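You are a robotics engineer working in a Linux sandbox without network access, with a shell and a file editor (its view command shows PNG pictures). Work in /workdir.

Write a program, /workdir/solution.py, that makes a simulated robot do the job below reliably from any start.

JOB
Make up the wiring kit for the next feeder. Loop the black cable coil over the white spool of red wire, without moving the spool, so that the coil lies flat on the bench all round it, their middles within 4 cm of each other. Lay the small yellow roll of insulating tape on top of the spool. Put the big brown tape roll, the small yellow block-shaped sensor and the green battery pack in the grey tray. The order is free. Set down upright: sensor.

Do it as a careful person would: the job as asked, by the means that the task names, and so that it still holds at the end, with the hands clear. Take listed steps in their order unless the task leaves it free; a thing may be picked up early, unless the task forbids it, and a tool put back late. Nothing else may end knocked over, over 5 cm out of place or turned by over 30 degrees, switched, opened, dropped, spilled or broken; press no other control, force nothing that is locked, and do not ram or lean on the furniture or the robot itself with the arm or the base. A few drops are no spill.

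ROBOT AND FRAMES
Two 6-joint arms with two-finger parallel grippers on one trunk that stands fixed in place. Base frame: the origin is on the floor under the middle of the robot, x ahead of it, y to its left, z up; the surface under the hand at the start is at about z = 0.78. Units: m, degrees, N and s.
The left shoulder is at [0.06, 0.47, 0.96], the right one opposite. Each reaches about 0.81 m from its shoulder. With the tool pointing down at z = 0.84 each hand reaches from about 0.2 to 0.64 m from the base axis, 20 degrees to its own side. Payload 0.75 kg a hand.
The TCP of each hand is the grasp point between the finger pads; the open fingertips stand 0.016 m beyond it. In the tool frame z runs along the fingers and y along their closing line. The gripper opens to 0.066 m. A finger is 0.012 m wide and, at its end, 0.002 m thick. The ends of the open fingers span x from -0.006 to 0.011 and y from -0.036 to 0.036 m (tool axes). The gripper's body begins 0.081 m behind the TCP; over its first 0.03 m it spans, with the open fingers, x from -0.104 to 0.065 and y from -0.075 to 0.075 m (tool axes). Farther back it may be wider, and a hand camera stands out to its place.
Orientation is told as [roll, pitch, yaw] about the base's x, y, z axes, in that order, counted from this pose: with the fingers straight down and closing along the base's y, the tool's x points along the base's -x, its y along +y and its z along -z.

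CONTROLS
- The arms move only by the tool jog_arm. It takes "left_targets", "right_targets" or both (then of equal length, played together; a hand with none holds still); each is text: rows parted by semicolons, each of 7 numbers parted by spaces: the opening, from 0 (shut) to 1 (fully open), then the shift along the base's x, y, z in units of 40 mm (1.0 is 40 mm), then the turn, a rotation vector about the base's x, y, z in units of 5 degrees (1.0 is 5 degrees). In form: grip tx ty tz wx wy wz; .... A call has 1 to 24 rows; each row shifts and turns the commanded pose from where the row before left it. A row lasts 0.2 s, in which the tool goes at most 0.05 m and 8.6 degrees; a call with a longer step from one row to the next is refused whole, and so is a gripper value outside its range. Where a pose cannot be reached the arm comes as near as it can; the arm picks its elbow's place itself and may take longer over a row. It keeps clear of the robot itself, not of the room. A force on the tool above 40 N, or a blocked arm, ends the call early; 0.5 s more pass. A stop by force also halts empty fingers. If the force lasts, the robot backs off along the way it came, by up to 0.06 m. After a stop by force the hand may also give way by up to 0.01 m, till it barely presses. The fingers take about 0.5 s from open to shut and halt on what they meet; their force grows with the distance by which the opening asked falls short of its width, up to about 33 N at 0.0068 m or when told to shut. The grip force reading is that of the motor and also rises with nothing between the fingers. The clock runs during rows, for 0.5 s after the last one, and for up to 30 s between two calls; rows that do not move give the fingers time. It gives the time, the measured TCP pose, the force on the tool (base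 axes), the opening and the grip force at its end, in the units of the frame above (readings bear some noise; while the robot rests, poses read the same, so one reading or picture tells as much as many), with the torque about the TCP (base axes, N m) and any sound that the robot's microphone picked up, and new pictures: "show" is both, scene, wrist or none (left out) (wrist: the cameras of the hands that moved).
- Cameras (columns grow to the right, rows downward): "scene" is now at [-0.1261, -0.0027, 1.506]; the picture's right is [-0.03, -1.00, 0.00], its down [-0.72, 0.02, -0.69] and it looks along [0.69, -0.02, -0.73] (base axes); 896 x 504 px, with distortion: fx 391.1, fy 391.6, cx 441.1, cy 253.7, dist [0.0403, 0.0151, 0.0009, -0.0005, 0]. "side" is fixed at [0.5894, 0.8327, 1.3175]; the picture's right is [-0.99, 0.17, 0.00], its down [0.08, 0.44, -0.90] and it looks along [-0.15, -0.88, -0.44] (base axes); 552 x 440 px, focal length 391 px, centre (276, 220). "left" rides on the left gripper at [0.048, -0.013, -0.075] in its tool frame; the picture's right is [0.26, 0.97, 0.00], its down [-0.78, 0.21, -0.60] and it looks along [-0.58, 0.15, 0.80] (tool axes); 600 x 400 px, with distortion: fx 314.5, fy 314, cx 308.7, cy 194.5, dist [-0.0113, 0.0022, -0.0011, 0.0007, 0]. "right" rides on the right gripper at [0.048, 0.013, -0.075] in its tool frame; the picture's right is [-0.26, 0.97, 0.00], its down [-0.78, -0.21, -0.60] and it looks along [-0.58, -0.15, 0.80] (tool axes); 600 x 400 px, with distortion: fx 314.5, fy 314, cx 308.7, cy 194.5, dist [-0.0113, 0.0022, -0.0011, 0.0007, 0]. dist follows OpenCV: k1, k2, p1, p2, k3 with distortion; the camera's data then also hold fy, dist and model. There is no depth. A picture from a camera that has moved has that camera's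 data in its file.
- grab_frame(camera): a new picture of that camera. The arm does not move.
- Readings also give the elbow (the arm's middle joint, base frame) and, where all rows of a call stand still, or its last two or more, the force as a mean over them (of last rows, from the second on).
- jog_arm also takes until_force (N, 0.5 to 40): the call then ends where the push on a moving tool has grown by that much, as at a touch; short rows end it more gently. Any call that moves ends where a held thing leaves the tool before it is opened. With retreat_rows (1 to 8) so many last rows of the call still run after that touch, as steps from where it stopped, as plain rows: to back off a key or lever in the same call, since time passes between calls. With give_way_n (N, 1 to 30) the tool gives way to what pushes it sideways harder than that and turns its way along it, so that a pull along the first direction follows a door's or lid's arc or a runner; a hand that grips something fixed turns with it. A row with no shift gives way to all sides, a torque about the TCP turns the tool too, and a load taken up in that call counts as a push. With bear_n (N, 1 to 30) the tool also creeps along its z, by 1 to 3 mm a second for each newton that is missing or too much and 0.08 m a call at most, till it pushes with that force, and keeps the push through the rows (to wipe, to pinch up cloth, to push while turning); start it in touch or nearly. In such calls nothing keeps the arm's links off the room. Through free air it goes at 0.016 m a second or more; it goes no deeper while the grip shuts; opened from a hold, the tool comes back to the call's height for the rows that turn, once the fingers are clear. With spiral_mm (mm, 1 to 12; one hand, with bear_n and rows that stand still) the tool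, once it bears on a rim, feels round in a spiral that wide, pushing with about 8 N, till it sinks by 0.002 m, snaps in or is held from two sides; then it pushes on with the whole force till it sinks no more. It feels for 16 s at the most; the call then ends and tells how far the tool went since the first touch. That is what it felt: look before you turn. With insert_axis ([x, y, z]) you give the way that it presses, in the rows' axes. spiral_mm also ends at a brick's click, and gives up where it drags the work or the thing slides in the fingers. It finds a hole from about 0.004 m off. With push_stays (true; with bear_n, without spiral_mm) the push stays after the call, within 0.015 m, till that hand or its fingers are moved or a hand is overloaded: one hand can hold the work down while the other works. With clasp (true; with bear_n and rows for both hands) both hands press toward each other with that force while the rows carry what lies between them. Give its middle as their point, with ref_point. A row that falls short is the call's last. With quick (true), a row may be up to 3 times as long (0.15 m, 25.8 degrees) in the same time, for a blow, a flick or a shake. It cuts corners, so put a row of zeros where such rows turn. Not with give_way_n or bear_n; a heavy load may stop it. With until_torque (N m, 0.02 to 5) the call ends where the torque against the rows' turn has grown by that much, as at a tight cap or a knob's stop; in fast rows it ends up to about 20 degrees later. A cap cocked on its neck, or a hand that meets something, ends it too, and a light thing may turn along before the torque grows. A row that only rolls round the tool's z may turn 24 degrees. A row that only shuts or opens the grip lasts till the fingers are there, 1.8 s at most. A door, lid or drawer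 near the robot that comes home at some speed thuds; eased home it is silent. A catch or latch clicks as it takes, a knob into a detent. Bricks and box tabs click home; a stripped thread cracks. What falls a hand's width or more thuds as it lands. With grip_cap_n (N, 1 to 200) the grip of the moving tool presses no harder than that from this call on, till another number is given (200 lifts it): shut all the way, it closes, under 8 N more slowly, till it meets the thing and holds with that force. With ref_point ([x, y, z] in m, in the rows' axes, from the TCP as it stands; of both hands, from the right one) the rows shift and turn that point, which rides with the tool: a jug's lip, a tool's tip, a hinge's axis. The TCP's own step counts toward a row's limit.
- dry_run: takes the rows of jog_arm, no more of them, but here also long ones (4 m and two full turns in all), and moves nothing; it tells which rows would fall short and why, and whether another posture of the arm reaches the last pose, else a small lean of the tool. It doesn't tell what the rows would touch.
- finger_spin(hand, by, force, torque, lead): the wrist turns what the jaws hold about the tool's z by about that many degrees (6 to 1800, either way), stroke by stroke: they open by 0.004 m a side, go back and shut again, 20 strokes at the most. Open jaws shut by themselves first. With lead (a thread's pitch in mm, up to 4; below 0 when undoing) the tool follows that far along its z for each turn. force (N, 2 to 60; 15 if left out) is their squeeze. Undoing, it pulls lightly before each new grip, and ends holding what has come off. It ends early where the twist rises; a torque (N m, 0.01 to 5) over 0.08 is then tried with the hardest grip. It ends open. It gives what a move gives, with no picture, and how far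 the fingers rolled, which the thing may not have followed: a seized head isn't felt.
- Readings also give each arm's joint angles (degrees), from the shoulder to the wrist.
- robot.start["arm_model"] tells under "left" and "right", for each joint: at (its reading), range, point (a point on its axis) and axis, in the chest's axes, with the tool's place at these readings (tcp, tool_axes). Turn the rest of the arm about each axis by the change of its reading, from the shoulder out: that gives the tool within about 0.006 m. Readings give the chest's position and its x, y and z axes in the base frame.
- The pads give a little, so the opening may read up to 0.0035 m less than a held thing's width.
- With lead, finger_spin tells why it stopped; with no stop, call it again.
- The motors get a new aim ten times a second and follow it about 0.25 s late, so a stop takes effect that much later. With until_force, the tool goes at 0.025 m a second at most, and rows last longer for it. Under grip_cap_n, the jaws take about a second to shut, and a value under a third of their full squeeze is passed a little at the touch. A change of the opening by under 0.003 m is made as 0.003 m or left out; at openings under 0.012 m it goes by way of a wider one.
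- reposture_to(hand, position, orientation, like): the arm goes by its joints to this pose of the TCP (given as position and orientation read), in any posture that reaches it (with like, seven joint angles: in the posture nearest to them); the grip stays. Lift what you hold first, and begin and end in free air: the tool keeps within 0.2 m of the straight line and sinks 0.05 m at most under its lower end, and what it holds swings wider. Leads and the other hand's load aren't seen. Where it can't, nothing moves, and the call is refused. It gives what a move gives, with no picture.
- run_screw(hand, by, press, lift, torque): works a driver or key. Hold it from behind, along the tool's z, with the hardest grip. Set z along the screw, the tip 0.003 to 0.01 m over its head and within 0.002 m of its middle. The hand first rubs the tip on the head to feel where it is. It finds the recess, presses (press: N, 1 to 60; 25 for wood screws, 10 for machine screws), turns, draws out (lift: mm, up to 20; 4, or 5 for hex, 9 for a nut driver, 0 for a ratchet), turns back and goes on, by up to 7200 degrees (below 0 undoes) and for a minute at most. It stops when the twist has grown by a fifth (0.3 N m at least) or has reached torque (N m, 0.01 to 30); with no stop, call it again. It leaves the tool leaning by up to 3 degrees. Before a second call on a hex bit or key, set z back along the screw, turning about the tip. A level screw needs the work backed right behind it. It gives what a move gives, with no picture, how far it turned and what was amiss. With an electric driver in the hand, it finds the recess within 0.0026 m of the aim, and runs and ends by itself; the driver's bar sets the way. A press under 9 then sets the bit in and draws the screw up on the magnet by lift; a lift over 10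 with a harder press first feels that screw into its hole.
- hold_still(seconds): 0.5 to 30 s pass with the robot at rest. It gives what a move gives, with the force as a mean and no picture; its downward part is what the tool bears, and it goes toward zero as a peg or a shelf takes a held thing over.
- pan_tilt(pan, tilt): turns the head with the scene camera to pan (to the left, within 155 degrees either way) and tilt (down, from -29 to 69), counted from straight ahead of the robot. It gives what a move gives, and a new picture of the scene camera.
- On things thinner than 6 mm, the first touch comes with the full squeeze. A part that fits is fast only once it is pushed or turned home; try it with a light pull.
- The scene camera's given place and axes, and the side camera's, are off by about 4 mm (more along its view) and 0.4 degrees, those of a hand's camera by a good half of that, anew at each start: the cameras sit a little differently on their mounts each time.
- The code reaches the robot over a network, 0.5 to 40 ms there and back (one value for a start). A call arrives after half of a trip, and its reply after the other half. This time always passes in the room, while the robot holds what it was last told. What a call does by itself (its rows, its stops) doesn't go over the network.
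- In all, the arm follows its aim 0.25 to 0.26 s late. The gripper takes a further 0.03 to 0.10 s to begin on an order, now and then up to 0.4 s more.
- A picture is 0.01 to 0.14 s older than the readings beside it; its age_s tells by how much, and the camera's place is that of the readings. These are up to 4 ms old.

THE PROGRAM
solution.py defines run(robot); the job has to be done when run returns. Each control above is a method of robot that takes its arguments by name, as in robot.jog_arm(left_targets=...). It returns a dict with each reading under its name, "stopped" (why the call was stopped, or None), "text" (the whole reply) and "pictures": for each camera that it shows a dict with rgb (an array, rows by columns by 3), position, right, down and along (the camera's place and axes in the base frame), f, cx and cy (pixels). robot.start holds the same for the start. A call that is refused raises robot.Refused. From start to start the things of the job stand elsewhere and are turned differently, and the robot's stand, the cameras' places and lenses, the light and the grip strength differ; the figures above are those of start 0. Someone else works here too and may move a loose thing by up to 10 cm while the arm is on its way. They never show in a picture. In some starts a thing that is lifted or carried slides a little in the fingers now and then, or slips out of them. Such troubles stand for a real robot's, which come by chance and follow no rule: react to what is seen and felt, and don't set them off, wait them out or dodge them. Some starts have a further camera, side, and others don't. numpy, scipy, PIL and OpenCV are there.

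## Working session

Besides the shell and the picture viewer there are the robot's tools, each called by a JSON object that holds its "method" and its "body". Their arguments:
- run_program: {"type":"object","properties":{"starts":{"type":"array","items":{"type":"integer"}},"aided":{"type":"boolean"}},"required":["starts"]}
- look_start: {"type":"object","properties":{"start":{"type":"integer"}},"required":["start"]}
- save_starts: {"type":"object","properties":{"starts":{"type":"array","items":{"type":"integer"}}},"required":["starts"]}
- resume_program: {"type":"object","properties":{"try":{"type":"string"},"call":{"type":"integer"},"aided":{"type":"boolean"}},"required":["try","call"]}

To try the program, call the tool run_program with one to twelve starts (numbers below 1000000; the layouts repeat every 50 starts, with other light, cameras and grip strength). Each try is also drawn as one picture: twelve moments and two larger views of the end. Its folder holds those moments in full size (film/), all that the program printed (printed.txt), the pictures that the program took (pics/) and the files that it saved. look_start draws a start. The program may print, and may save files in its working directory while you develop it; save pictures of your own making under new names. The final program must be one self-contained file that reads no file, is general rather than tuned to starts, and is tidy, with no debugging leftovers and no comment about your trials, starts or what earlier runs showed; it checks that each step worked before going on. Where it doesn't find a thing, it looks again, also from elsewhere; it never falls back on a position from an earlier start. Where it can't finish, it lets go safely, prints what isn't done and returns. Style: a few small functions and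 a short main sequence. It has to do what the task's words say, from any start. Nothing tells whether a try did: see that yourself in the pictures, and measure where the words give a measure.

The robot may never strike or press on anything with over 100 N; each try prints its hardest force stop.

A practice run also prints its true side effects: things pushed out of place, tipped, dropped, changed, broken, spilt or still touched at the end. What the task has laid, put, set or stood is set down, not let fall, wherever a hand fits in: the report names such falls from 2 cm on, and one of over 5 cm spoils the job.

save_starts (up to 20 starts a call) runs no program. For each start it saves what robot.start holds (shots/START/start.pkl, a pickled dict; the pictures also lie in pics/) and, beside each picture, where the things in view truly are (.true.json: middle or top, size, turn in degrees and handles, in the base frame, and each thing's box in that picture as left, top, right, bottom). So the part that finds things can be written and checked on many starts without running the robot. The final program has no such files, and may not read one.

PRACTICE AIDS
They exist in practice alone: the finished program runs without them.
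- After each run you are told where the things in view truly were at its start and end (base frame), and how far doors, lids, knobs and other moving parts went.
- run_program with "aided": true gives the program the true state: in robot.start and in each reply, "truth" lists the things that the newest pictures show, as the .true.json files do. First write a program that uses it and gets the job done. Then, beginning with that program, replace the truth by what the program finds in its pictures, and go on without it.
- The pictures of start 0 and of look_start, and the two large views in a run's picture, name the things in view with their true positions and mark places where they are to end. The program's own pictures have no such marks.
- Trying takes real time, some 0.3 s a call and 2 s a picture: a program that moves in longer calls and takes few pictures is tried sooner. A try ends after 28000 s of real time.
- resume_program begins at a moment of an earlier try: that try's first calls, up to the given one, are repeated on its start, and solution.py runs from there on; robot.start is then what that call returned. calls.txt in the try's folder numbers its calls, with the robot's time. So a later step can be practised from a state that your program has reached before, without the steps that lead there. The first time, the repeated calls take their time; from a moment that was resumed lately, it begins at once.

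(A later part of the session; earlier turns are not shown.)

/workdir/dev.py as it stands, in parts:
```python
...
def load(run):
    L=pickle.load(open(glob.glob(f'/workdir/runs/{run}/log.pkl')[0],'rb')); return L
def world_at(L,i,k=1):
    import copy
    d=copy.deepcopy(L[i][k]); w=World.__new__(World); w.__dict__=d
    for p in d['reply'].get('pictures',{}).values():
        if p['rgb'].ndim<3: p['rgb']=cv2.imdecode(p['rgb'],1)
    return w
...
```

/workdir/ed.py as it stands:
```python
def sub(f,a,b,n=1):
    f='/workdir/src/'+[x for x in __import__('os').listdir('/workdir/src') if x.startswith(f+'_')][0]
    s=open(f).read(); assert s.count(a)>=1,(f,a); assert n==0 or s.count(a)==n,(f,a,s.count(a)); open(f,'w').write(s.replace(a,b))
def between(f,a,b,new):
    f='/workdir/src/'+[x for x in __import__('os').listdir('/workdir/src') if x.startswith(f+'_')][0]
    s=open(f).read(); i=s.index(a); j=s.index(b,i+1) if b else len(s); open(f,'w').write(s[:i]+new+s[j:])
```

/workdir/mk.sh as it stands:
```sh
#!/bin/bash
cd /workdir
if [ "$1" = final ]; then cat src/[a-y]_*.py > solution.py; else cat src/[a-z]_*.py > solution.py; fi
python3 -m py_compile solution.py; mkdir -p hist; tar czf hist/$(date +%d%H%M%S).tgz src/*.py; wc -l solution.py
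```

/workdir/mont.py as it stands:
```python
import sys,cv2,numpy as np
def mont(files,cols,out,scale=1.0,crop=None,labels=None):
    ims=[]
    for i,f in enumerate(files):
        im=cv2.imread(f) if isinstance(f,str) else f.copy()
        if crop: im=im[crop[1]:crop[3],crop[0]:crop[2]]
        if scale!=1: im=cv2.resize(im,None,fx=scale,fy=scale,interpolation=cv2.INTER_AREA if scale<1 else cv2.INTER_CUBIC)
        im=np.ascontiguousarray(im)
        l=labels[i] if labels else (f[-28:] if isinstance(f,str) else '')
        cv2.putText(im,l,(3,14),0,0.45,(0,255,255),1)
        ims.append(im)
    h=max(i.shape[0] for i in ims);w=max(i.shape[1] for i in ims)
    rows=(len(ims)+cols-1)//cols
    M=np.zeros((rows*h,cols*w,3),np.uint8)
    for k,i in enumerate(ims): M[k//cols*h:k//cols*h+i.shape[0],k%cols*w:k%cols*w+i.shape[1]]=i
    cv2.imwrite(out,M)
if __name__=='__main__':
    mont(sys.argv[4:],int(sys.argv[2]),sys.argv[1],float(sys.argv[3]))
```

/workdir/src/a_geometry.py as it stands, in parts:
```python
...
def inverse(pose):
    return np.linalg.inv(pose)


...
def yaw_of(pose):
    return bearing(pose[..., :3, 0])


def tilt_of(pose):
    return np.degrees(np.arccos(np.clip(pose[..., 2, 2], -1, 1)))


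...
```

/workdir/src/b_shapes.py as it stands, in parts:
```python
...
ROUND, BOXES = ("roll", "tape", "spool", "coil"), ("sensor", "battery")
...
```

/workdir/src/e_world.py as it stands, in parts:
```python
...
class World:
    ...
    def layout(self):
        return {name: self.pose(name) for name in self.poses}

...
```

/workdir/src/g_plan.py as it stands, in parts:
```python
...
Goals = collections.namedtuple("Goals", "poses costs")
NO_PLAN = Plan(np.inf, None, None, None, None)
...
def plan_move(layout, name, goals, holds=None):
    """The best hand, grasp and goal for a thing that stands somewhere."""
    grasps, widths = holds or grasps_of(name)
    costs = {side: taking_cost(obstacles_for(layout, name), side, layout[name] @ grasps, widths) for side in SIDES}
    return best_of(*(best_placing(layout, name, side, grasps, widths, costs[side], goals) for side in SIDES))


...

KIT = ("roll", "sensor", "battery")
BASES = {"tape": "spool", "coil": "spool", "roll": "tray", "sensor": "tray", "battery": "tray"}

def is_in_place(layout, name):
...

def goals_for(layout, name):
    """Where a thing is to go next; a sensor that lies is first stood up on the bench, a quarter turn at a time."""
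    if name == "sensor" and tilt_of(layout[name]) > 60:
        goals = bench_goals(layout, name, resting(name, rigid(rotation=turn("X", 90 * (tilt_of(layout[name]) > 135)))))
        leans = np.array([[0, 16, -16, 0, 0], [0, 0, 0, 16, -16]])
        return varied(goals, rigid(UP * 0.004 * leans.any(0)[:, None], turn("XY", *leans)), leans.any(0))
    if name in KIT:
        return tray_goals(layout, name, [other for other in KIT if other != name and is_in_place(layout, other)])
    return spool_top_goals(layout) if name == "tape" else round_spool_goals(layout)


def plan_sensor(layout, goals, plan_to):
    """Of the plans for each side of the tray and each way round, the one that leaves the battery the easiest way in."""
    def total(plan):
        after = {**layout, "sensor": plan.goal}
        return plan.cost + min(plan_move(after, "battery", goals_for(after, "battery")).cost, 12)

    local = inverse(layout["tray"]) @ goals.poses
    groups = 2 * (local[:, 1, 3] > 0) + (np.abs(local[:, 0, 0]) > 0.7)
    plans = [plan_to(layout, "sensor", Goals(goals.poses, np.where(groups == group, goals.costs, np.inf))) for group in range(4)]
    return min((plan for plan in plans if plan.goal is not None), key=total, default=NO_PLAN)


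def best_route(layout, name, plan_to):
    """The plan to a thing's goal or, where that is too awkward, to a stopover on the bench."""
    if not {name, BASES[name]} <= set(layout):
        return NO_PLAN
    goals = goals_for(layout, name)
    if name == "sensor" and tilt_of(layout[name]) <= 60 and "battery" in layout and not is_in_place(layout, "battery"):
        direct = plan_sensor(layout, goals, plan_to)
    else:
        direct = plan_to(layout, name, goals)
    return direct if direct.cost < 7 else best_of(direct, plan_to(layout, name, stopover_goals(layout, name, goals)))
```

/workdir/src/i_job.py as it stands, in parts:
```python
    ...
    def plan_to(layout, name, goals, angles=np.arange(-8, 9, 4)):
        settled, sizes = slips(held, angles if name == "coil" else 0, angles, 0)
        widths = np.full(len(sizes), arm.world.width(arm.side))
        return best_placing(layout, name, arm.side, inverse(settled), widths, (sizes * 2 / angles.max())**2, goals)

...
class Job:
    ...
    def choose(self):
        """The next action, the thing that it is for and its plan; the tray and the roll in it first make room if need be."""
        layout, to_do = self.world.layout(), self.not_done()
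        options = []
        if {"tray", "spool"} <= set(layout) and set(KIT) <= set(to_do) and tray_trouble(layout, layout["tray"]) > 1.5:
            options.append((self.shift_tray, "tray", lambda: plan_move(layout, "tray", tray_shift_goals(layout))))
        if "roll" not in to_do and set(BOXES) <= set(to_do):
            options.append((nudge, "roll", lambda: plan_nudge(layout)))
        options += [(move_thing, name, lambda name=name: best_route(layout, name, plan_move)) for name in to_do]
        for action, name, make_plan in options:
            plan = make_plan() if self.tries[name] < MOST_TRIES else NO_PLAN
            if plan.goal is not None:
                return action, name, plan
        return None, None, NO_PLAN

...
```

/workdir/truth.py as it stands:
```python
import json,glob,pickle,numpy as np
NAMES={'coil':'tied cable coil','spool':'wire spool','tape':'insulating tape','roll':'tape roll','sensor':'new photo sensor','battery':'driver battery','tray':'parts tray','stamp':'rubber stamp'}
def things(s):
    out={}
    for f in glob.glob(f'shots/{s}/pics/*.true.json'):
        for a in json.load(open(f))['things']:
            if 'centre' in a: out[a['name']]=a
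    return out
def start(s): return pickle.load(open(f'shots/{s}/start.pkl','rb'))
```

View /workdir/runs/021_start3/film.png

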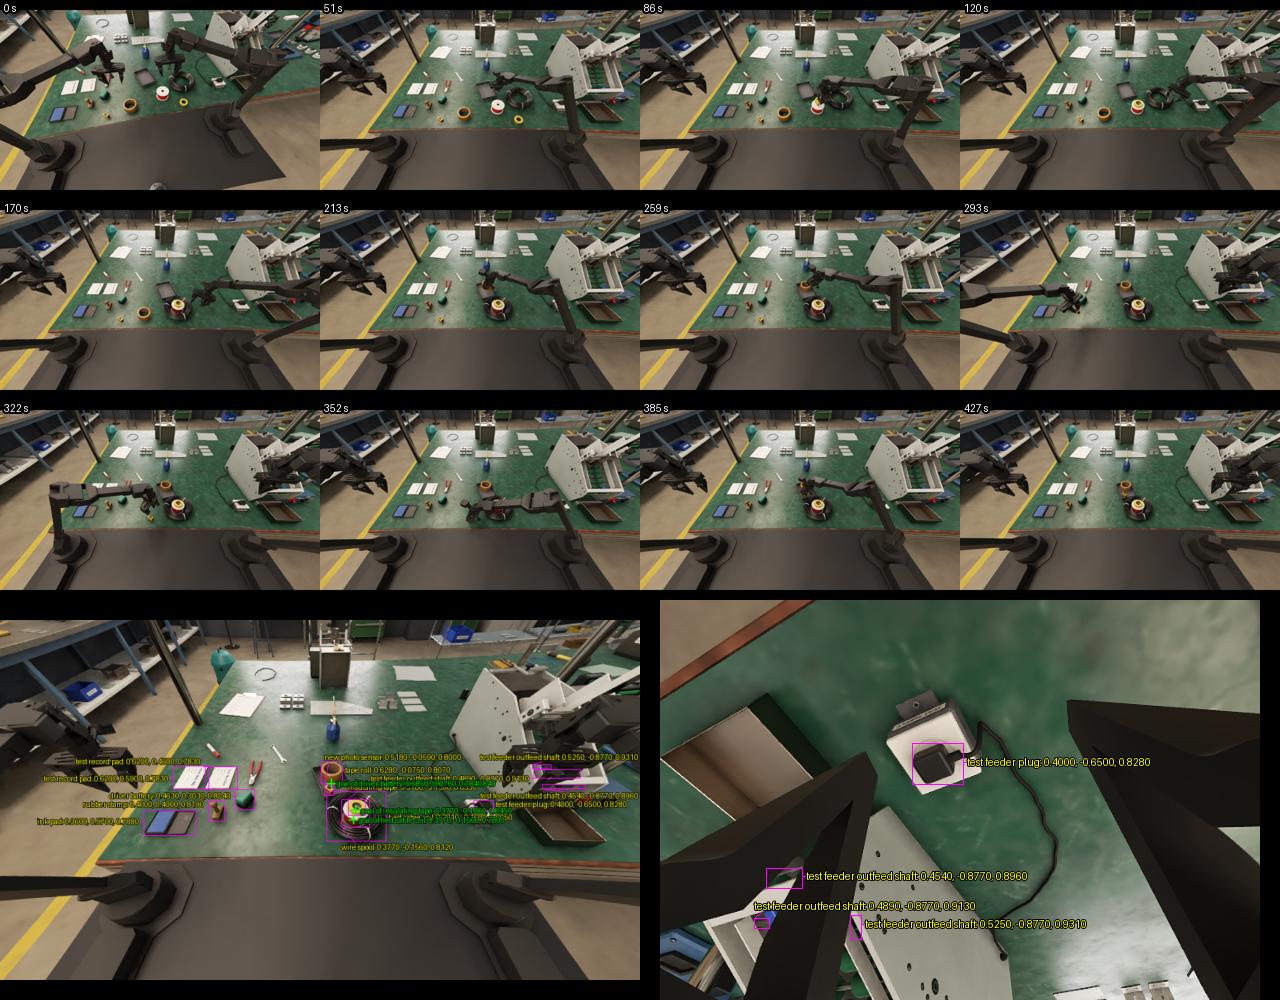

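```bash
cd /workdir && cat rp.py; cat p1.py; cat src/z_dev.py; cat src/b_shapes.py
```

```text
import dev,sys,os
from dev import *
from multiprocessing import Pool
Q=[0,0,0]
_l=dev.likeliest
def lk(name,ss,*a):
    r=_l(name,ss,*a); Q[:]=r[0].match,r[0].shown,ss[0].match,r[1]; return r
dev.likeliest=lk
def err(w,n):
    a=[t for t in w.reply.get('truth',[]) if t['name']==NAMES[n] and 'centre' in t]
    if not a: return None
    a=a[0]; p=w.pose(n); return np.r_[(apply(p,np.array([[0,0,BULKS[n][4]/2]]))[0]-a['centre'])*1000,0 if n in ROUND else wrapped(yaw_of(p)-a['yaw'],180),tilt_of(p)-a['tilt']].round().astype(int)
def one(run):
    L=load(run); out=[]; cnt=collections.Counter()
    for i in range(len(L)):
        w=world_at(L,i,0); cams=list(w.reply['pictures']); side=[c for c in cams if c in SIDES]
        if not side or i==0 or L[i][0]['reply']['time']!=L[i][1]['reply']['time']: continue
        for n,h in w.holders.items():
            if h: w.loosen(n,grip_doubt(w.poses[n],.4))
        for cam in ('scene',side[0]):
            v=w.view(cam)
            for n in [n for n in SEARCH_ORDER if n in w.poses]:
                Q[:]=0,0,0,0; e0=err(w,n); r=(track_held if w.holders[n] else track)(w,v,n); e1=err(w,n); cnt[cam[0]+r[0]]+=1
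                if r in('gone','moved') or Q[3] or (r=='hidden' and Q[0]): out.append(f"L{i}:{n[:4]}@{cam[0]}{'*'*bool(w.holders[n])}:{r}{'!'*int(Q[3])} {Q[0]:.2f}/{Q[1]:.1f}({Q[2]:.2f})"+(f' {e0}>{e1}' if Q[3] and r!='hidden' else ''))
    return run+' '+str(dict(cnt))+'\n  '+' | '.join(out)
if __name__=='__main__':
    runs=[os.path.basename(d) for a in sys.argv[1:] for d in sorted(glob.glob(f'runs/{a}*'))]
    with Pool(2) as P:
        for l in P.imap(one,runs): print(l)
from dev import *
import sys,os
exec(os.environ.get('X',''))
def layout_of(s):
    T=things(s); return {n:tpose(T[NAMES[n]]) for n in SHAPES if NAMES[n] in T}
def desc(n,p):
    if not np.isfinite(p.cost): return f'{n[:4]} ---'
    t=p.goal@p.grasp; return f'{n[:4]} {p.side[0]} {p.cost:.1f} t{np.degrees(np.arccos(-t[2,2].clip(-1,1)))*-np.sign(t[2,0]+1e-9):.0f}'
def one(s):
    w=layout_of(s%100); out=[]; t=time.time()
    if s>=100 and 'tray' in w:
        w['tray']=w['tray']@standing(0,0,0,45*(s//100))
        if clearance(obstacles_for(w,'tray'),apply(w['tray'],footprint('tray',np.eye(4))))<.003: return ''
    if 'tray' not in w: return f'{s} no tray'
    home=w['tray']; tr=float(tray_trouble(w,home))
    if tr>1.5:
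        p=plan_move(w,'tray',tray_shift_goals(w))
        if np.isfinite(p.cost): w['tray']=p.goal; out.append(f'[{tr:.0f}] tray {apart(p.goal,home)*1000:.0f}mm {wrapped(yaw_of(p.goal)-yaw_of(home)):.0f}d')
        else: out.append('tray ---')
    for n in os.environ.get('ORDER','tape coil roll sensor battery').split():
        for k in range(3):
            p=best_route(w,n,plan_move); out.append(desc(n,p))
            if not np.isfinite(p.cost): break
            w[n]=p.goal
            if n=='roll' and is_in_place(w,n):
                q=plan_nudge(w); d=abs((roll_berth(w['tray'])-inverse(w['tray'])@w[n])[0,3])
                if d>.011: out.append(desc('nudg',q)+f' tray{d*1000:.0f}')
                if q.goal is not None: w[n]=shifted(q.goal,-unit(q.goal[:3,3]-w[n][:3,3])*RUN_UP)
            if is_in_place(w,n) or n=='coil' and apart(p.goal,w['spool'])<.03: break
    return f'{s} '+' | '.join(o for o in out if 'tray' in o or '---' in o or float(o.split()[2])>float(os.environ.get('TH',4)))+(f' ({time.time()-t:.0f}s)' if s<2 else '')
if __name__=='__main__':
    from multiprocessing import Pool
    with Pool(2) as P: print('; '.join(l for l in P.imap(one,[int(a) for a in sys.argv[1:]] or range(40)) if len(l)>3))


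# ================= development logger
import sys, pickle, time, traceback, copy
NAMES={'coil':'tied cable coil','spool':'wire spool','tape':'insulating tape','roll':'tape roll','sensor':'new photo sensor','battery':'driver battery','tray':'parts tray','stamp':'rubber stamp'}
LOG=[]; CALLS=[0]; _out=[None]
def say(*a): print(*a,file=_out[0],flush=True)
def _truth(world,name):
    a=[t for t in world.reply.get('truth',[]) if t['name']==NAMES[name] and 'centre' in t]
    return a[0] if a else None
def _err(world,name):
    a=_truth(world,name)
    if not a or name not in world.poses: return ''
    p=world.pose(name); c=apply(p,np.array([[0,0,BULKS[name][4]/2]]))[0]; e=np.round((c-a['centre'])*1000).astype(int)
    return f"e({e[0]},{e[1]},{e[2]}"+('' if name in ROUND else f",{wrapped(yaw_of(p)-a['yaw'],180):.0f}d")+(f" tilt {tilt_of(p):.0f}/{a['tilt']}" if a['tilt'] or tilt_of(p)>1.5 else '')+')'
_line=[]
def _wrap(fn,after=None,before=None):
    def g(*a,**k):
        if before: before(*a,**k)
        r=fn(*a,**k)
        if after: after(r,*a,**k)
        return r
    return g
_q=[0,0]
def _note(r,*a): _q[:]=r.match,r.shown
likeliest=_wrap(likeliest,lambda r,*a:_note(r[0])); best_anywhere=_wrap(best_anywhere,_note); World.learn=_wrap(World.learn,_note)
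def _tr(r,world,view,name,*a):
    if r!='hidden': _line.append(f"{name[:4]}@{view.name[0]}{'*' if world.holders.get(name) else ''}:{'' if r=='there' else r if isinstance(r,str) else 'found'}{_q[0]:.2f}/{_q[1]:.1f}"+(_err(world,name) if view.name!='scene' or r!='there' or world.holders.get(name) else ''))
track_held_coil=_wrap(track_held_coil,lambda r,w,v,h:_tr(r,w,v,'coil')); track=_wrap(track,_tr); track_held=_wrap(track_held,_tr); find=_wrap(find,_tr)
def _snap(world):
    return {k:(v if k=='reply' else copy.deepcopy(v)) for k,v in world.__dict__.items()}
def _flush(tag,world):
    say(f"  L{len(LOG)} c{CALLS[0]} t{world.reply['time']:.0f} {tag}",' '.join(_line)); _line.clear(); LOG.append((_pre[0],_snap(world)))
_pre=[None]
Arm.take_pictures=_wrap(Arm.take_pictures,lambda r,arm:_pre.__setitem__(0,_snap(arm.world)))
look=_wrap(look,lambda r,arm,*a:_flush(arm.side[0],arm.world))
Job.survey=_wrap(Job.survey,lambda r,j,*a:_flush('survey',j.world),lambda j,*a:_pre.__setitem__(0,_snap(j.world)))
def _cr(r,arm,*a,**k): say(f'    goal c{CALLS[0]} {arm.load} held',(inverse(arm.tool)@arm.world.pose(arm.load))[:3,3].round(3),'sag',round(180-tilt_of(r@inverse(arm.world.pose(arm.load))@arm.tool)),'q',joints_for(arm.side,arm.tool).round(),'z',r[2,3].round(3))
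carry=_wrap(carry,_cr)
def _pl(r,job):
    act,name,p=r; name=name if act!=nudge else 'NUDGE'
    if np.isfinite(p.cost):
        t=p.goal@p.grasp; say(f'PLAN {name} {p.side} cost {p.cost:.1f} tilt {(180-tilt_of(t))*-np.sign(t[2,0]):.0f} w {p.width:.3f} q',joints_for(p.side,t).round(),'goal',p.goal[:3,3].round(3))
    else: say('PLAN',name,'none')
Job.choose=_wrap(Job.choose,_pl)
def _mv(r,arm,goal,tolerance=.002,*a,**k):
    if arm.miss(goal)>tolerance*1.5 or VERBOSE:
        s=step_between(within_reach(arm.side,goal),arm.tool); say(f'    move c{CALLS[0]} tol {tolerance} miss',(s[:3]*1000).round(1),np.degrees(s[3:]).round(1),'F',arm.world.reply[arm.side+'_contact_force'])
VERBOSE=False
Arm.move=_wrap(Arm.move,_mv)
Arm.set_opening=_wrap(Arm.set_opening,lambda r,arm,o:say(f'    shut c{CALLS[0]} width',arm.world.width(arm.side),arm.world.reply[arm.side+'_grasp_force']) if o==0 else None)
let_go=_wrap(let_go,None,lambda arm:say(f'    let go c{CALLS[0]} {arm.load} lowest {1000*(apply(arm.world.pose(arm.load),SHAPES[arm.load].corners)[:,2].min()-support_level(arm.world,arm.load,arm.world.pose(arm.load))):.1f} tilt {tilt_of(arm.world.pose(arm.load)):.1f} F',arm.world.reply[arm.side+'_contact_force'],arm.world.width(arm.side)))
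TRACE=[]; ARMS={}
Arm.__init__=_wrap(Arm.__init__,lambda r,arm,*a:ARMS.__setitem__(arm.side,arm))
class _Robot:
    def __init__(self,robot): self.r=robot; self.start=robot.start; self.Refused=robot.Refused
    def __getattr__(self,k):
        def f(**a):
            CALLS[0]+=1; r=getattr(self.r,k)(**a)
            for s in SIDES:
                if s+'_targets' in a and s in ARMS: TRACE.append((CALLS[0],s,joints_for(s,read_pose(r,s)),ARMS[s].aim.copy(),r[s+'_contact_force'],ARMS[s].load,r[s+'_gripper_width'],bool(r.get('stopped'))))
            if r.get('stopped') or any(w in r.get('text','') for w in ('short','thud','sound')): say('    !!',CALLS[0],r.get('stopped'),[l for l in r['text'].split('\n') if any(w in l for w in ('short','thud','sound'))])
            return r
        return f
_run=run
def run(robot):
    _out[0]=sys.stdout=open('out.txt','w'); t=time.process_time()
    try: _run(_Robot(robot))
    except Exception: say(traceback.format_exc())
    say('cpu',round(time.process_time()-t),'calls',CALLS[0],'looks',len(LOG))
    for pair in LOG:
        for d in pair:
            for p in d['reply'].get('pictures',{}).values():
                if isinstance(p['rgb'],np.ndarray) and p['rgb'].ndim==3: p['rgb']=cv2.imencode('.png',p['rgb'])[1]
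    pickle.dump(TRACE,open('trace.pkl','wb')); pickle.dump(LOG,open('log.pkl','wb'))
# ---------------------------------------------------------------- shapes

YELLOW, BROWN, TEAL, RED, WHITE, GREY, BLACK, DARK, ANY = range(9)
NOTHING = -1


class Shape:
    """A solid built of parts; a part is a list of (outline, colour of the band up to the next one)."""

    def __init__(self, *parts):
        quads, colours, edges = [], [], []
        for part in parts:
            loops = [loop for loop, _ in part]
            first, count, bands = len(quads), len(loops[0]), len(loops) - 1
            for band, side in itertools.product(range(bands), range(count)):
                low, high, after = loops[band], loops[band + 1], (side + 1) % count
                quads.append([low[side], low[after], high[after], high[side]])
                colours.append(part[band][1])
                face = first + band * count + side
                edges.append((low[side], low[after], face, first + (band - 1) % bands * count + side))
                edges.append((high[side], low[side], face, first + band * count + (side - 1) % count))
        quads = np.array(quads)
        self.corners = np.unique(quads.reshape(-1, 3).round(5), axis=0)
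        self.colours = np.array(colours)
        self.normals = unit(np.cross(quads[:, 2] - quads[:, 0], quads[:, 3] - quads[:, 1]).round(12))
        self.levels = np.sum(self.normals * quads[:, 0], -1)
        self.fences = unit(np.cross(self.normals[:, None], np.roll(quads, -1, 1) - quads))
        self.fence_levels = np.sum(self.fences * quads, -1)
        self.sample_edges(edges, np.ptp(self.corners, axis=0).max() / 16)

    def sample_edges(self, edges, spacing):
        points, tangents, lengths, faces = [], [], [], []
        for start, end, *pair in edges:
            length = np.linalg.norm(end - start)
            flush = self.normals[pair[0]] @ self.normals[pair[1]] > 0.9999 and np.ptp(self.colours[pair]) == 0
            if length > 1e-5 and not flush and self.normals[pair].any(1).all():
                count = int(np.ceil(length / spacing))
                points += [start + (end - start) * (k + 0.5) / count for k in range(count)]
                tangents += [(end - start) / length] * count
                lengths += [length / count] * count
                faces += [pair] * count
        self.points, self.tangents, self.lengths, self.faces = map(np.array, (points, tangents, lengths, faces))

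    def hits(self, eye, points):
        """For the rays from eye through points: where they enter each face (1 at the point), else inf."""
        facing = self.normals @ eye > self.levels + 1e-9
        rays, fences = points - eye, self.fences[facing]
        with np.errstate(divide="ignore", invalid="ignore"):
            way = (self.levels[facing] - self.normals[facing] @ eye) / (rays @ self.normals[facing].T)
            gain = (rays @ fences.reshape(-1, 3).T).reshape(len(rays), -1, 4)
            inside = np.all(fences @ eye - self.fence_levels[facing] + way[..., None] * gain > -1e-7, -1)
        return np.where(inside & (way > 0), way, np.inf), self.colours[facing]


def circle(radius, z, count=32):
    angles = np.arange(count) * 2 * np.pi / count
    return np.c_[radius * np.cos(angles), radius * np.sin(angles), np.full(count, z)]


def oblong(x, y, z):
    return np.array([[x, -y, z], [x, y, z], [-x, y, z], [-x, -y, z]], float)


def octagon(x, y, z, cut):
    return np.c_[[x, x, x - cut, cut - x, -x, -x, cut - x, x - cut], [cut - y, y - cut, y, y, y - cut, cut - y, -y, -y], [z] * 8]


def turned(*profile):
    """A round part from (radius, z, colour) points that go out, up and in again."""
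    return [(circle(radius, z), colour) for radius, z, colour in profile + profile[:1]]


def block(x, y, bottom, top, bevel, colour):
    """A bevelled box with half-sides x and y."""
    sizes = [(0, 0, bottom, 0), (x - bevel, y - bevel, bottom, 0), (x, y, bottom + bevel, bevel),
             (x, y, top - bevel, bevel), (x - bevel, y - bevel, top, 0), (0, 0, top, 0)]
    return [(octagon(*size), colour) for size in sizes]


def stacked(colour, *sizes):
    """A part with sharp corners, from (half-side x, half-side y, z) going out, up and in again."""
    return [(oblong(*size), colour) for size in sizes]


COIL_MIDDLE, COIL_TUBE, SPOOL_HEIGHT = 0.091, 0.0235, 0.064
TRAY_INSIDE, TRAY_FLOOR = (0.097, 0.067), 0.004
SHAPES = {
    "sensor": Shape(block(0.0198, 0.01, 0, 0.0328, 0.002, YELLOW),
                    stacked(ANY, (0, 0, 0.0328), (0.01, 0.006, 0.0328), (0.01, 0.006, 0.034), (0, 0, 0.034))),
    "battery": Shape(block(0.035, 0.0225, 0, 0.021, 0.005, DARK), block(0.0338, 0.0215, 0.019, 0.048, 0.005, TEAL)),
    "roll": Shape(turned((0.0375, 0, BROWN), (0.0485, 0, BROWN), (0.0503, 0.002, BROWN), (0.0503, 0.046, BROWN),
                         (0.0485, 0.048, BROWN), (0.0375, 0.048, BROWN))),
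    "tape": Shape(turned((0.0168, 0, ANY), (0.02, 0, YELLOW), (0.0309, 0, YELLOW), (0.0309, 0.0188, YELLOW),
                         (0.02, 0.0188, ANY), (0.0168, 0.0188, ANY))),
    "spool": Shape(turned((0.009, 0, WHITE), (0.0498, 0, WHITE), (0.0498, 0.003, WHITE), (0.0445, 0.003, RED),
                          (0.0445, 0.061, WHITE), (0.0498, 0.061, WHITE), (0.0498, 0.064, WHITE), (0.009, 0.064, ANY))),
    "coil": Shape(turned(*[(COIL_MIDDLE + COIL_TUBE * np.sin(a), 0.025 - COIL_TUBE * np.cos(a), BLACK)
                           for a in np.arange(16) * np.pi / 8])),
    "stamp": Shape(stacked(BROWN, (0, 0, 0.005), (0.031, 0.015, 0.005), (0.031, 0.015, 0.022), (0, 0, 0.022)),
                   turned((0, 0.022, BROWN), (0.007, 0.022, BROWN), (0.007, 0.058, BROWN), (0.015, 0.066, BROWN),
                          (0.013, 0.075, BROWN), (0.006, 0.078, BROWN), (0, 0.078, BROWN))),
    "tray": Shape(stacked(GREY, (0, 0, 0), (0.1, 0.07, 0), (0.1, 0.07, 0.03), (0.097, 0.067, 0.03),
                          (0.097, 0.067, 0.004), (0, 0, 0.004))),
}
ROUND, BOXES = ("roll", "tape", "spool", "coil"), ("sensor", "battery")
# For keeping clear: a rectangle's half-sides, how far inside and outside of it the solid lies, its height, its rounding.
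BULKS = {"sensor": (0.02, 0.01, 1, 0, 0.035, 0), "battery": (0.035, 0.0225, 1, 0, 0.048, 0.004),
         "stamp": (0.031, 0.015, 1, 0, 0.078, 0), "tray": (0.1, 0.07, 0.005, 0, 0.03, 0),
         "roll": (0, 0, -0.0375, 0.0503, 0.048, 0), "tape": (0, 0, -0.0168, 0.031, 0.019, 0),
         "berth": (0, 0, 1, 0.0503, 0.048, 0), "spool": (0, 0, 1, 0.05, 0.064, 0),
         "coil": (0, 0, -0.066, 0.116, 0.05, 0.022)}


def outside_rectangle(points, half_sides):
    beyond = np.abs(points) - half_sides
    return np.linalg.norm(np.maximum(beyond, 0), axis=-1) + np.minimum(beyond.max(-1), 0)


def distance_to(name, pose, points):
    """Distance of points from a thing; negative inside it."""
    x, y, inside, outside, height, rounding = BULKS[name]
    local = (points - pose[:3, 3]) @ pose[:3, :3]
    section = np.stack([outside_rectangle(local[..., :2], (x, y)) - (outside - inside) / 2, local[..., 2] - height / 2], -1)
    return outside_rectangle(section, np.array([outside + inside, height]) / 2 - rounding) - rounding
```

```bash
cd /workdir && cat src/a_geometry.py src/h_arm.py
```

```text
"""Makes up the wiring kit: roll, sensor and battery into the tray, tape onto the spool, coil round it.

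Things are found by fitting their known shapes to the pictures: first in the head camera, then in
the hand's camera, which guides the fingers. A pose is a 4 x 4 matrix in the base frame; a thing's
pose has its origin in the middle of its foot. Lengths are in metres, angles in degrees.
"""
import collections
import contextlib
import itertools

import cv2
import numpy as np
from scipy.spatial.transform import Rotation

BENCH = 0.78
UP = np.array([0.0, 0.0, 1.0])


class Setback(Exception):
    """A step did not work out; it can be tried again from a fresh look."""


# ---------------------------------------------------------------- poses

def rigid(position=(0, 0, 0), rotation=np.eye(3)):
    """Pose(s) from position(s) and rotation matrix(es)."""
    position, rotation = np.asarray(position, float), np.asarray(rotation, float)
    pose = np.zeros(np.broadcast_shapes(position.shape[:-1], rotation.shape[:-2]) + (4, 4))
    pose[..., :3, :3], pose[..., :3, 3], pose[..., 3, 3] = rotation, position, 1
    return pose


def turn(axes, *angles):
    """Rotation matrix(es) for turns about the given moving axes, such as 'ZY'."""
    angles = np.stack(np.broadcast_arrays(*angles), -1).astype(float)
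    flat = Rotation.from_euler(axes, angles.reshape(-1, len(axes)), degrees=True).as_matrix()
    return flat.reshape(angles.shape[:-1] + (3, 3))


def standing(x, y, z, yaw=0.0):
    return rigid(np.stack(np.broadcast_arrays(x, y, z), -1), turn("Z", yaw))


def inverse(pose):
    return np.linalg.inv(pose)


def apply(pose, points):
    return points @ np.swapaxes(pose[..., :3, :3], -1, -2) + pose[..., None, :3, 3]


def shifted(pose, offset):
    return rigid(pose[..., :3, 3] + offset, pose[..., :3, :3])


def step_between(start, end):
    """Shift and rotation vector (radians) that lead from one pose to another."""
    return np.r_[end[:3, 3] - start[:3, 3], Rotation.from_matrix(end[:3, :3] @ start[:3, :3].T).as_rotvec()]


def stepped(pose, step):
    return rigid(pose[:3, 3] + step[:3], Rotation.from_rotvec(step[3:]).as_matrix() @ pose[:3, :3])


def bearing(vector):
    return np.degrees(np.arctan2(vector[..., 1], vector[..., 0]))


def yaw_of(pose):
    return bearing(pose[..., :3, 0])


def tilt_of(pose):
    return np.degrees(np.arccos(np.clip(pose[..., 2, 2], -1, 1)))


def apart(first, second):
    """Distance between two poses as seen from above."""
    return np.linalg.norm(first[..., :2, 3] - second[..., :2, 3], axis=-1)


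def wrapped(angle, period=360):
    return (angle + period / 2) % period - period / 2


def grid(*axes):
    return [values.ravel() for values in np.meshgrid(*axes)]


def unit(vectors):
    return vectors / (np.linalg.norm(vectors, axis=-1, keepdims=True) + 1e-12)


# ---------------------------------------------------------------- moving

FRICTION = np.array([0.1, 0.8, 0.35, 0.1, 0.15, 0.05])
LONGEST_REACH, TRAVEL_REACH = 0.577, 0.569
PARKED = {"left": rigid([0.3, 0.55, 1.06], turn("Z", 10) @ FINGERS_DOWN),
          "right": rigid([0.3, -0.55, 1.06], turn("Z", -10) @ FINGERS_DOWN)}


def within_reach(side, tool, reach=LONGEST_REACH):
    """The pose, drawn toward the shoulder if need be."""
    wrist = tool[:3, 3] - HAND * tool[:3, 2] - SHOULDERS[side]
    excess = np.hypot(*wrist[:2]) - np.sqrt(reach**2 - wrist[2]**2)
    return shifted(tool, -max(excess, 0) * unit(wrist * [1, 1, 0]))


class Arm:
    """Moves one hand to true poses, making up for the joints' offsets, softness and friction."""

    def __init__(self, robot, world, side):
        self.robot, self.world, self.side = robot, world, side
        self.grip, self.parked = min(world.width(side) / FULL_OPENING, 1), False
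        self.aim, self.slack = self.read_joints(), np.zeros(6)

    def read_joints(self):
        return joints_for(self.side, read_pose(self.world.reply, self.side))

    @property
    def tool(self):
        return self.world.tool(self.side)

    @property
    def load(self):
        return next((name for name, holder in self.world.holders.items() if holder == self.side), None)

    def has_lost_load(self):
        return self.load not in (None, "tray") and self.world.width(self.side) < 0.005

    def points(self):
        """Points of the hand and of what it holds, in the tool frame."""
        load = [apply(inverse(self.tool) @ self.world.pose(self.load), SHAPES[self.load].corners)] if self.load else []
        return np.vstack([*hand_points(self.world.width(self.side)), *load])

    def send(self, steps, **options):
        rows = [" ".join(f"{value:.4f}" for value in (self.grip, *step[:3] / 0.04, *np.degrees(step[3:]) / 5)) for step in steps]
        for first in range(0, len(rows), 24):
            try:
                self.world.reply = self.robot.jog_arm(**{self.side + "_targets": ";".join(rows[first:first + 24])}, **options)
                trouble = self.world.reply["stopped"]
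            except self.robot.Refused as refusal:
                trouble = f"refused: {refusal}"
            if trouble:
                self.aim, self.slack = self.read_joints(), np.zeros(6)
                raise Setback(f"the {self.side} arm stopped: {trouble}")

    def set_opening(self, opening):
        self.grip = min(opening / FULL_OPENING, 1)
        self.rest()

    def rest(self):
        self.send(np.zeros((3, 6)))

    def take_pictures(self):
        self.send(np.zeros((1, 6)), show="both")

    def follow(self, path, pace=0.028):
        """Runs through a list of true joint angles, easing in and out, at pace metres a row at most."""
        now = self.read_joints()
        path = np.vstack([now, np.clip(path - self.world.offsets(self.side), JOINTS_LOW - 8, JOINTS_HIGH + 5)])
        tools = tool_at(self.side, path)
        steps = np.array([step_between(*pair) for pair in zip(tools, tools[1:])])
        effort = np.r_[0, np.cumsum(np.max([np.linalg.norm(steps[:, :3], axis=1) / pace, np.linalg.norm(steps[:, 3:], axis=1) / 0.1,
                                            np.abs(np.diff(path, axis=0)).max(1) / 7], 0))]
        speeds = np.ones(int(effort[-1] + 2.2))
        speeds[[0, -1]] = 0.4
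        marks = np.cumsum(speeds) / speeds.sum() * effort[-1]
        aims, sag = [tool_at(self.side, self.aim)], self.aim - now - FRICTION * self.slack
        for joints in np.column_stack([np.interp(marks, effort, angles) for angles in path.T]):
            self.slack, now = np.clip(self.slack + (joints - now) / 0.25, -1, 1), joints
            self.aim = joints + sag + FRICTION * self.slack
            aims.append(tool_at(self.side, self.aim))
        self.parked = False
        self.send([step_between(*pair) for pair in zip(aims, aims[1:])] + [np.zeros(6)])

    def line(self, start, end):
        step = step_between(start, end)
        return np.array([joints_for(self.side, within_reach(self.side, stepped(start, step * k))) for k in np.linspace(0, 1, 9)[1:]])

    def miss(self, goal):
        """How far the hand is from a pose, with a degree counted as 2 mm."""
        step = step_between(self.tool, within_reach(self.side, goal))
        return max(np.linalg.norm(step[:3]), np.degrees(np.linalg.norm(step[3:])) * 0.002)

    def move(self, goal, tolerance=0.002, pace=0.015, tries=5):
        """Goes straight to a pose, and corrects until it is there."""
        for _ in range(tries):
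            if self.miss(goal) > tolerance:
                self.follow(self.line(self.tool, goal), pace)

    @property
    def travel_height(self):
        """The lowest that any part may pass over the bench; the coil may yet sag."""
        return BENCH + (0.135 if self.load == "coil" else 0.11)

    def raised(self, tool):
        rise = max(self.travel_height - apply(tool, self.points())[:, 2].min(), 0)
        return within_reach(self.side, shifted(tool, UP * rise), TRAVEL_REACH)

    def travel(self, goal, tolerance=0.004):
        """Goes up, over everything on the bench and down to a pose."""
        if self.miss(goal) > 0.03:
            self.move(self.raised(self.tool), 0.012, tries=3)
            start, end, points = self.tool, self.raised(goal), self.points()
            path = np.linspace(joints_for(self.side, start), joints_for(self.side, end), 25)
            for _ in range(3):
                tools = tool_at(self.side, path)
                rise = np.maximum(np.linspace(start[2, 3], end[2, 3], len(path)) - tools[:, 2, 3],
                                  self.travel_height - apply(tools, points)[..., 2].min(1))
                path[:, :3] = [joints_for(self.side, within_reach(self.side, shifted(tool, UP * up)))[:3] for tool, up in zip(tools, rise)]
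            self.follow(path[1:])
        self.move(goal, tolerance)

    def park(self):
        if not self.parked:
            self.travel(PARKED[self.side], 0.05)
            self.parked = True
```

```bash
cd /workdir && export OMP_NUM_THREADS=1 && cat dev.py | head -40; cat > q1.py <<'E'
from dev import *
L=load('021_start3')
for i in (30,38,43,46):
    w=world_at(L,i,1); lay=w.layout(); T=inverse(lay['tray'])
    print(i,{n:((T@lay[n])[:2,3].round(3),round(float(yaw_of(T@lay[n])))) for n in KIT})
    if i==46:
        g=goals_for(lay,'battery'); print(len(g.costs),np.sort(g.costs)[:10])
        loc=T@g.poses; k=np.argsort(g.costs)[:20:2]; print(loc[k,:2,3].round(3),yaw_of(loc[k]).round())
    if i==38:
        goals=goals_for(lay,'sensor'); local=T@goals.poses
        groups = 2 * (local[:, 1, 3] > 0) + (np.abs(local[:, 0, 0]) > 0.7)
        for gr in range(4):
            p=plan_move(lay,'sensor',Goals(goals.poses,np.where(groups==gr,goals.costs,np.inf)))
            after={**lay,'sensor':p.goal}; b=plan_move(after,'battery',goals_for(after,'battery')); b2=best_route(after,'battery',plan_move)
            print(gr,p.cost,(T@p.goal)[:2,3].round(3),yaw_of(T@p.goal).round(),b.cost,b2.cost,goals_for(after,'battery').costs.min() if len(goals_for(after,'battery').costs) else None)
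E
python3 q1.py
```

```text
import glob,pickle,json,time,cv2,numpy as np
exec(''.join(open(f).read() for f in sorted(glob.glob('/workdir/src/[a-y]_*.py'))))
from truth import *
from mont import mont
def tpose(a): return standing(a['centre'][0],a['centre'][1],a['foot_top_z'][0],a['yaw'])
def draw(view,items,size=300,others=(),crop=True,gamma=.8):
    """items: list of (shape,pose,colour)"""
    px=np.vstack([view.project(apply(p,s.corners)) for s,p,_ in items]).clip([0,0],view.clear.shape[::-1])
    c=(px.min(0)+px.max(0))/2; h=np.ptp(px,axis=0).max()*.6+4
    k=size/2/h; W=(size,size)
    if not crop: k=size/view.clear.shape[1]; W=(size,int(view.clear.shape[0]*k)); o=np.zeros(2)
    else: o=size/2-k*c
    M=np.array([[k,0,o[0]],[0,k,o[1]]])
    im=view.image[:,:,::-1].clip(0,1)**gamma; im=im.copy(); im[view.clear==0]+=np.float32([.15,0,.15])
    im=(cv2.warpAffine(im,M,W,flags=cv2.INTER_CUBIC).clip(0,1)*255).astype('uint8')
    for s,p,col in items:
        ol=Outline(view,s,p,others)
        for q in ol.pixels: cv2.circle(im,tuple(((q*k+o)*8).clip(-1e5,1e5).astype(int)),8,col,-1,cv2.LINE_AA,3)
    return im
def load(run):
    L=pickle.load(open(glob.glob(f'/workdir/runs/{run}/log.pkl')[0],'rb')); return L
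def world_at(L,i,k=1):
    import copy
    d=copy.deepcopy(L[i][k]); w=World.__new__(World); w.__dict__=d
    for p in d['reply'].get('pictures',{}).values():
        if p['rgb'].ndim<3: p['rgb']=cv2.imdecode(p['rgb'],1)
    return w
def pic(w,cam,g=.6): return ((w.reply['pictures'][cam]['rgb'][:,:,::-1]/255)**g*255).astype('uint8')
30 {'roll': (array([ 0.043, -0.011]), -45), 'sensor': (array([-0.198,  0.428]), 41), 'battery': (array([-0.007,  0.399]), 140)}
38 {'roll': (array([ 0.043, -0.011]), -45), 'sensor': (array([-0.248,  0.211]), 44), 'battery': (array([-0.008,  0.399]), 140)}
0 1.8234635304783489 [-0.056 -0.032] 60.0 inf 4.813274263185563 0.012345723163978395
1 1.4573464290363818 [-0.06  -0.036] -30.0 inf 3.833149100630229 0.012345723163978395
2 2.349848530916036 [-0.06   0.032] 60.0 inf 5.210635775904542 0.4444444885960054
3 1.3089671034315375 [-0.06   0.036] 30.0 inf inf 0.12071249781823795
43 {'roll': (array([ 0.043, -0.011]), -45), 'sensor': (array([-0.059,  0.037]), 30), 'battery': (array([-0.008,  0.399]), 140)}
46 {'roll': (array([ 0.043, -0.012]), -45), 'sensor': (array([-0.058,  0.035]), 30), 'battery': (array([-0.008,  0.399]), 140)}
312 [0.43077443 0.43077443 0.44444449 0.44444449 0.44444449 0.44444449
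 0.44444449 0.44444449 0.44444449 0.44444449]
[[-0.04  -0.02 ]
 [-0.052 -0.016]
 [-0.052 -0.028]
 [-0.052 -0.02 ]
 [-0.052 -0.032]
 [-0.052 -0.024]
 [-0.052 -0.012]
 [-0.044 -0.02 ]
 [-0.04  -0.02 ]
 [-0.044 -0.02 ]] [-90.  -0.  -0.  -0.  -0.  -0.  -0. -75. -75.  75.]
```

```bash
cd /workdir && export OMP_NUM_THREADS=1 && cat > e1.py <<'E'
from ed import *
between('g','def plan_sensor(','def best_route(','''def plan_box(layout, name, goals, plan_to, worst=15):
    """Of the plans for each side of the tray and each way round, the one that leaves the other box the easiest way in."""
    def total(plan):
        after = {**layout, name: plan.goal}
        return np.inf if plan.goal is None else plan.cost + min(best_route(after, OTHER_BOX[name], plan_move).cost, worst)

    local = inverse(layout["tray"]) @ goals.poses
    groups = 2 * (local[:, 1, 3] > 0) + (np.abs(local[:, 0, 0]) > 0.7)
    plans = [plan_to(layout, name, Goals(goals.poses, np.where(groups == group, goals.costs, np.inf))) for group in range(4)]
    return min([NO_PLAN, *plans], key=total)


''')
sub('g','''    if name == "sensor" and tilt_of(layout[name]) <= 60 and "battery" in layout and not is_in_place(layout, "battery"):
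        direct = plan_sensor(layout, goals, plan_to)
''','''    if OTHER_BOX.get(name) in layout and not is_in_place(layout, OTHER_BOX[name]) and not is_toppled(layout, name):
        direct = plan_box(layout, name, goals, plan_to)
''')
sub('g','''    if name == "sensor" and tilt_of(layout[name]) > 60:
''','''    if is_toppled(layout, name):
''')
sub('g','''def goals_for(''','''def is_toppled(layout, name):
    return name == "sensor" and tilt_of(layout[name]) > 60


def goals_for(''')
sub('g','''KIT = ("roll", "sensor", "battery")
''','''KIT, OTHER_BOX = ("roll", "sensor", "battery"), {"sensor": "battery", "battery": "sensor"}
''')
sub('i','''        for action, name, make_plan in options:''','''        options += [(move_thing, name, lambda name=name: plan_box(layout, name, goals_for(layout, name), plan_move, np.inf))
                    for name in BOXES if to_do == [OTHER_BOX[name]]]
        for action, name, make_plan in options:''')
sub('i','''"""The next action, the thing that it is for and its plan; the tray and the roll in it first make room if need be."""''','''"""The next action, the thing that it is for and its plan; the tray and what is in it make room if need be."""''')
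E
python3 e1.py; cat > q1.py <<'E'
from dev import *
L=load('021_start3')
for i in (30,38,46):
    w=world_at(L,i,1); lay=w.layout(); T=inverse(lay['tray']); t=time.time()
    p=best_route(lay,'sensor',plan_move) if i<46 else plan_box(lay,'sensor',goals_for(lay,'sensor'),plan_move,np.inf)
    print(i,p.cost,p.side,(T@p.goal)[:2,3].round(3),yaw_of(T@p.goal).round(),time.time()-t)
E
python3 q1.py; TH=4.5 python3 p1.py 3 10 12 22 29 31 103 203 303 329
```

```text
30 3.7469350070610847 left [-0.247  0.213] 43.0 3.7877097129821777
38 1.4573464290363818 right [-0.06  -0.036] -30.0 4.838909149169922
46 2.336801534633075 right [-0.06  -0.036] -30.0 4.313475847244263
3 [9] tray 39mm 0d | nudg r 1.9 t28 tray55; 10 batt l 6.6 t-0; 12 [11] tray 39mm 15d | nudg l 1.2 t35 tray47; 22 [30] tray 38mm -15d | nudg l 1.1 t28 tray51; 29 [34] tray 35mm 20d | roll l 5.0 t35 | nudg l 3.2 t42 tray71; 31 [5] tray 32mm -10d | batt l 6.3 t38; 103 [8] tray 39mm 20d | nudg r 2.2 t28 tray59; 203 [3] tray 21mm 15d | batt l 6.6 t-0 | batt r 4.8 t38; 303 [4] tray 25mm -10d | sens l 4.7 t38; 329 [33] tray 35mm 10d | roll l 6.3 t35 | nudg --- tray71 | batt ---
```

```bash
cd /workdir && ./mk.sh
```

```text
1697 solution.py
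```

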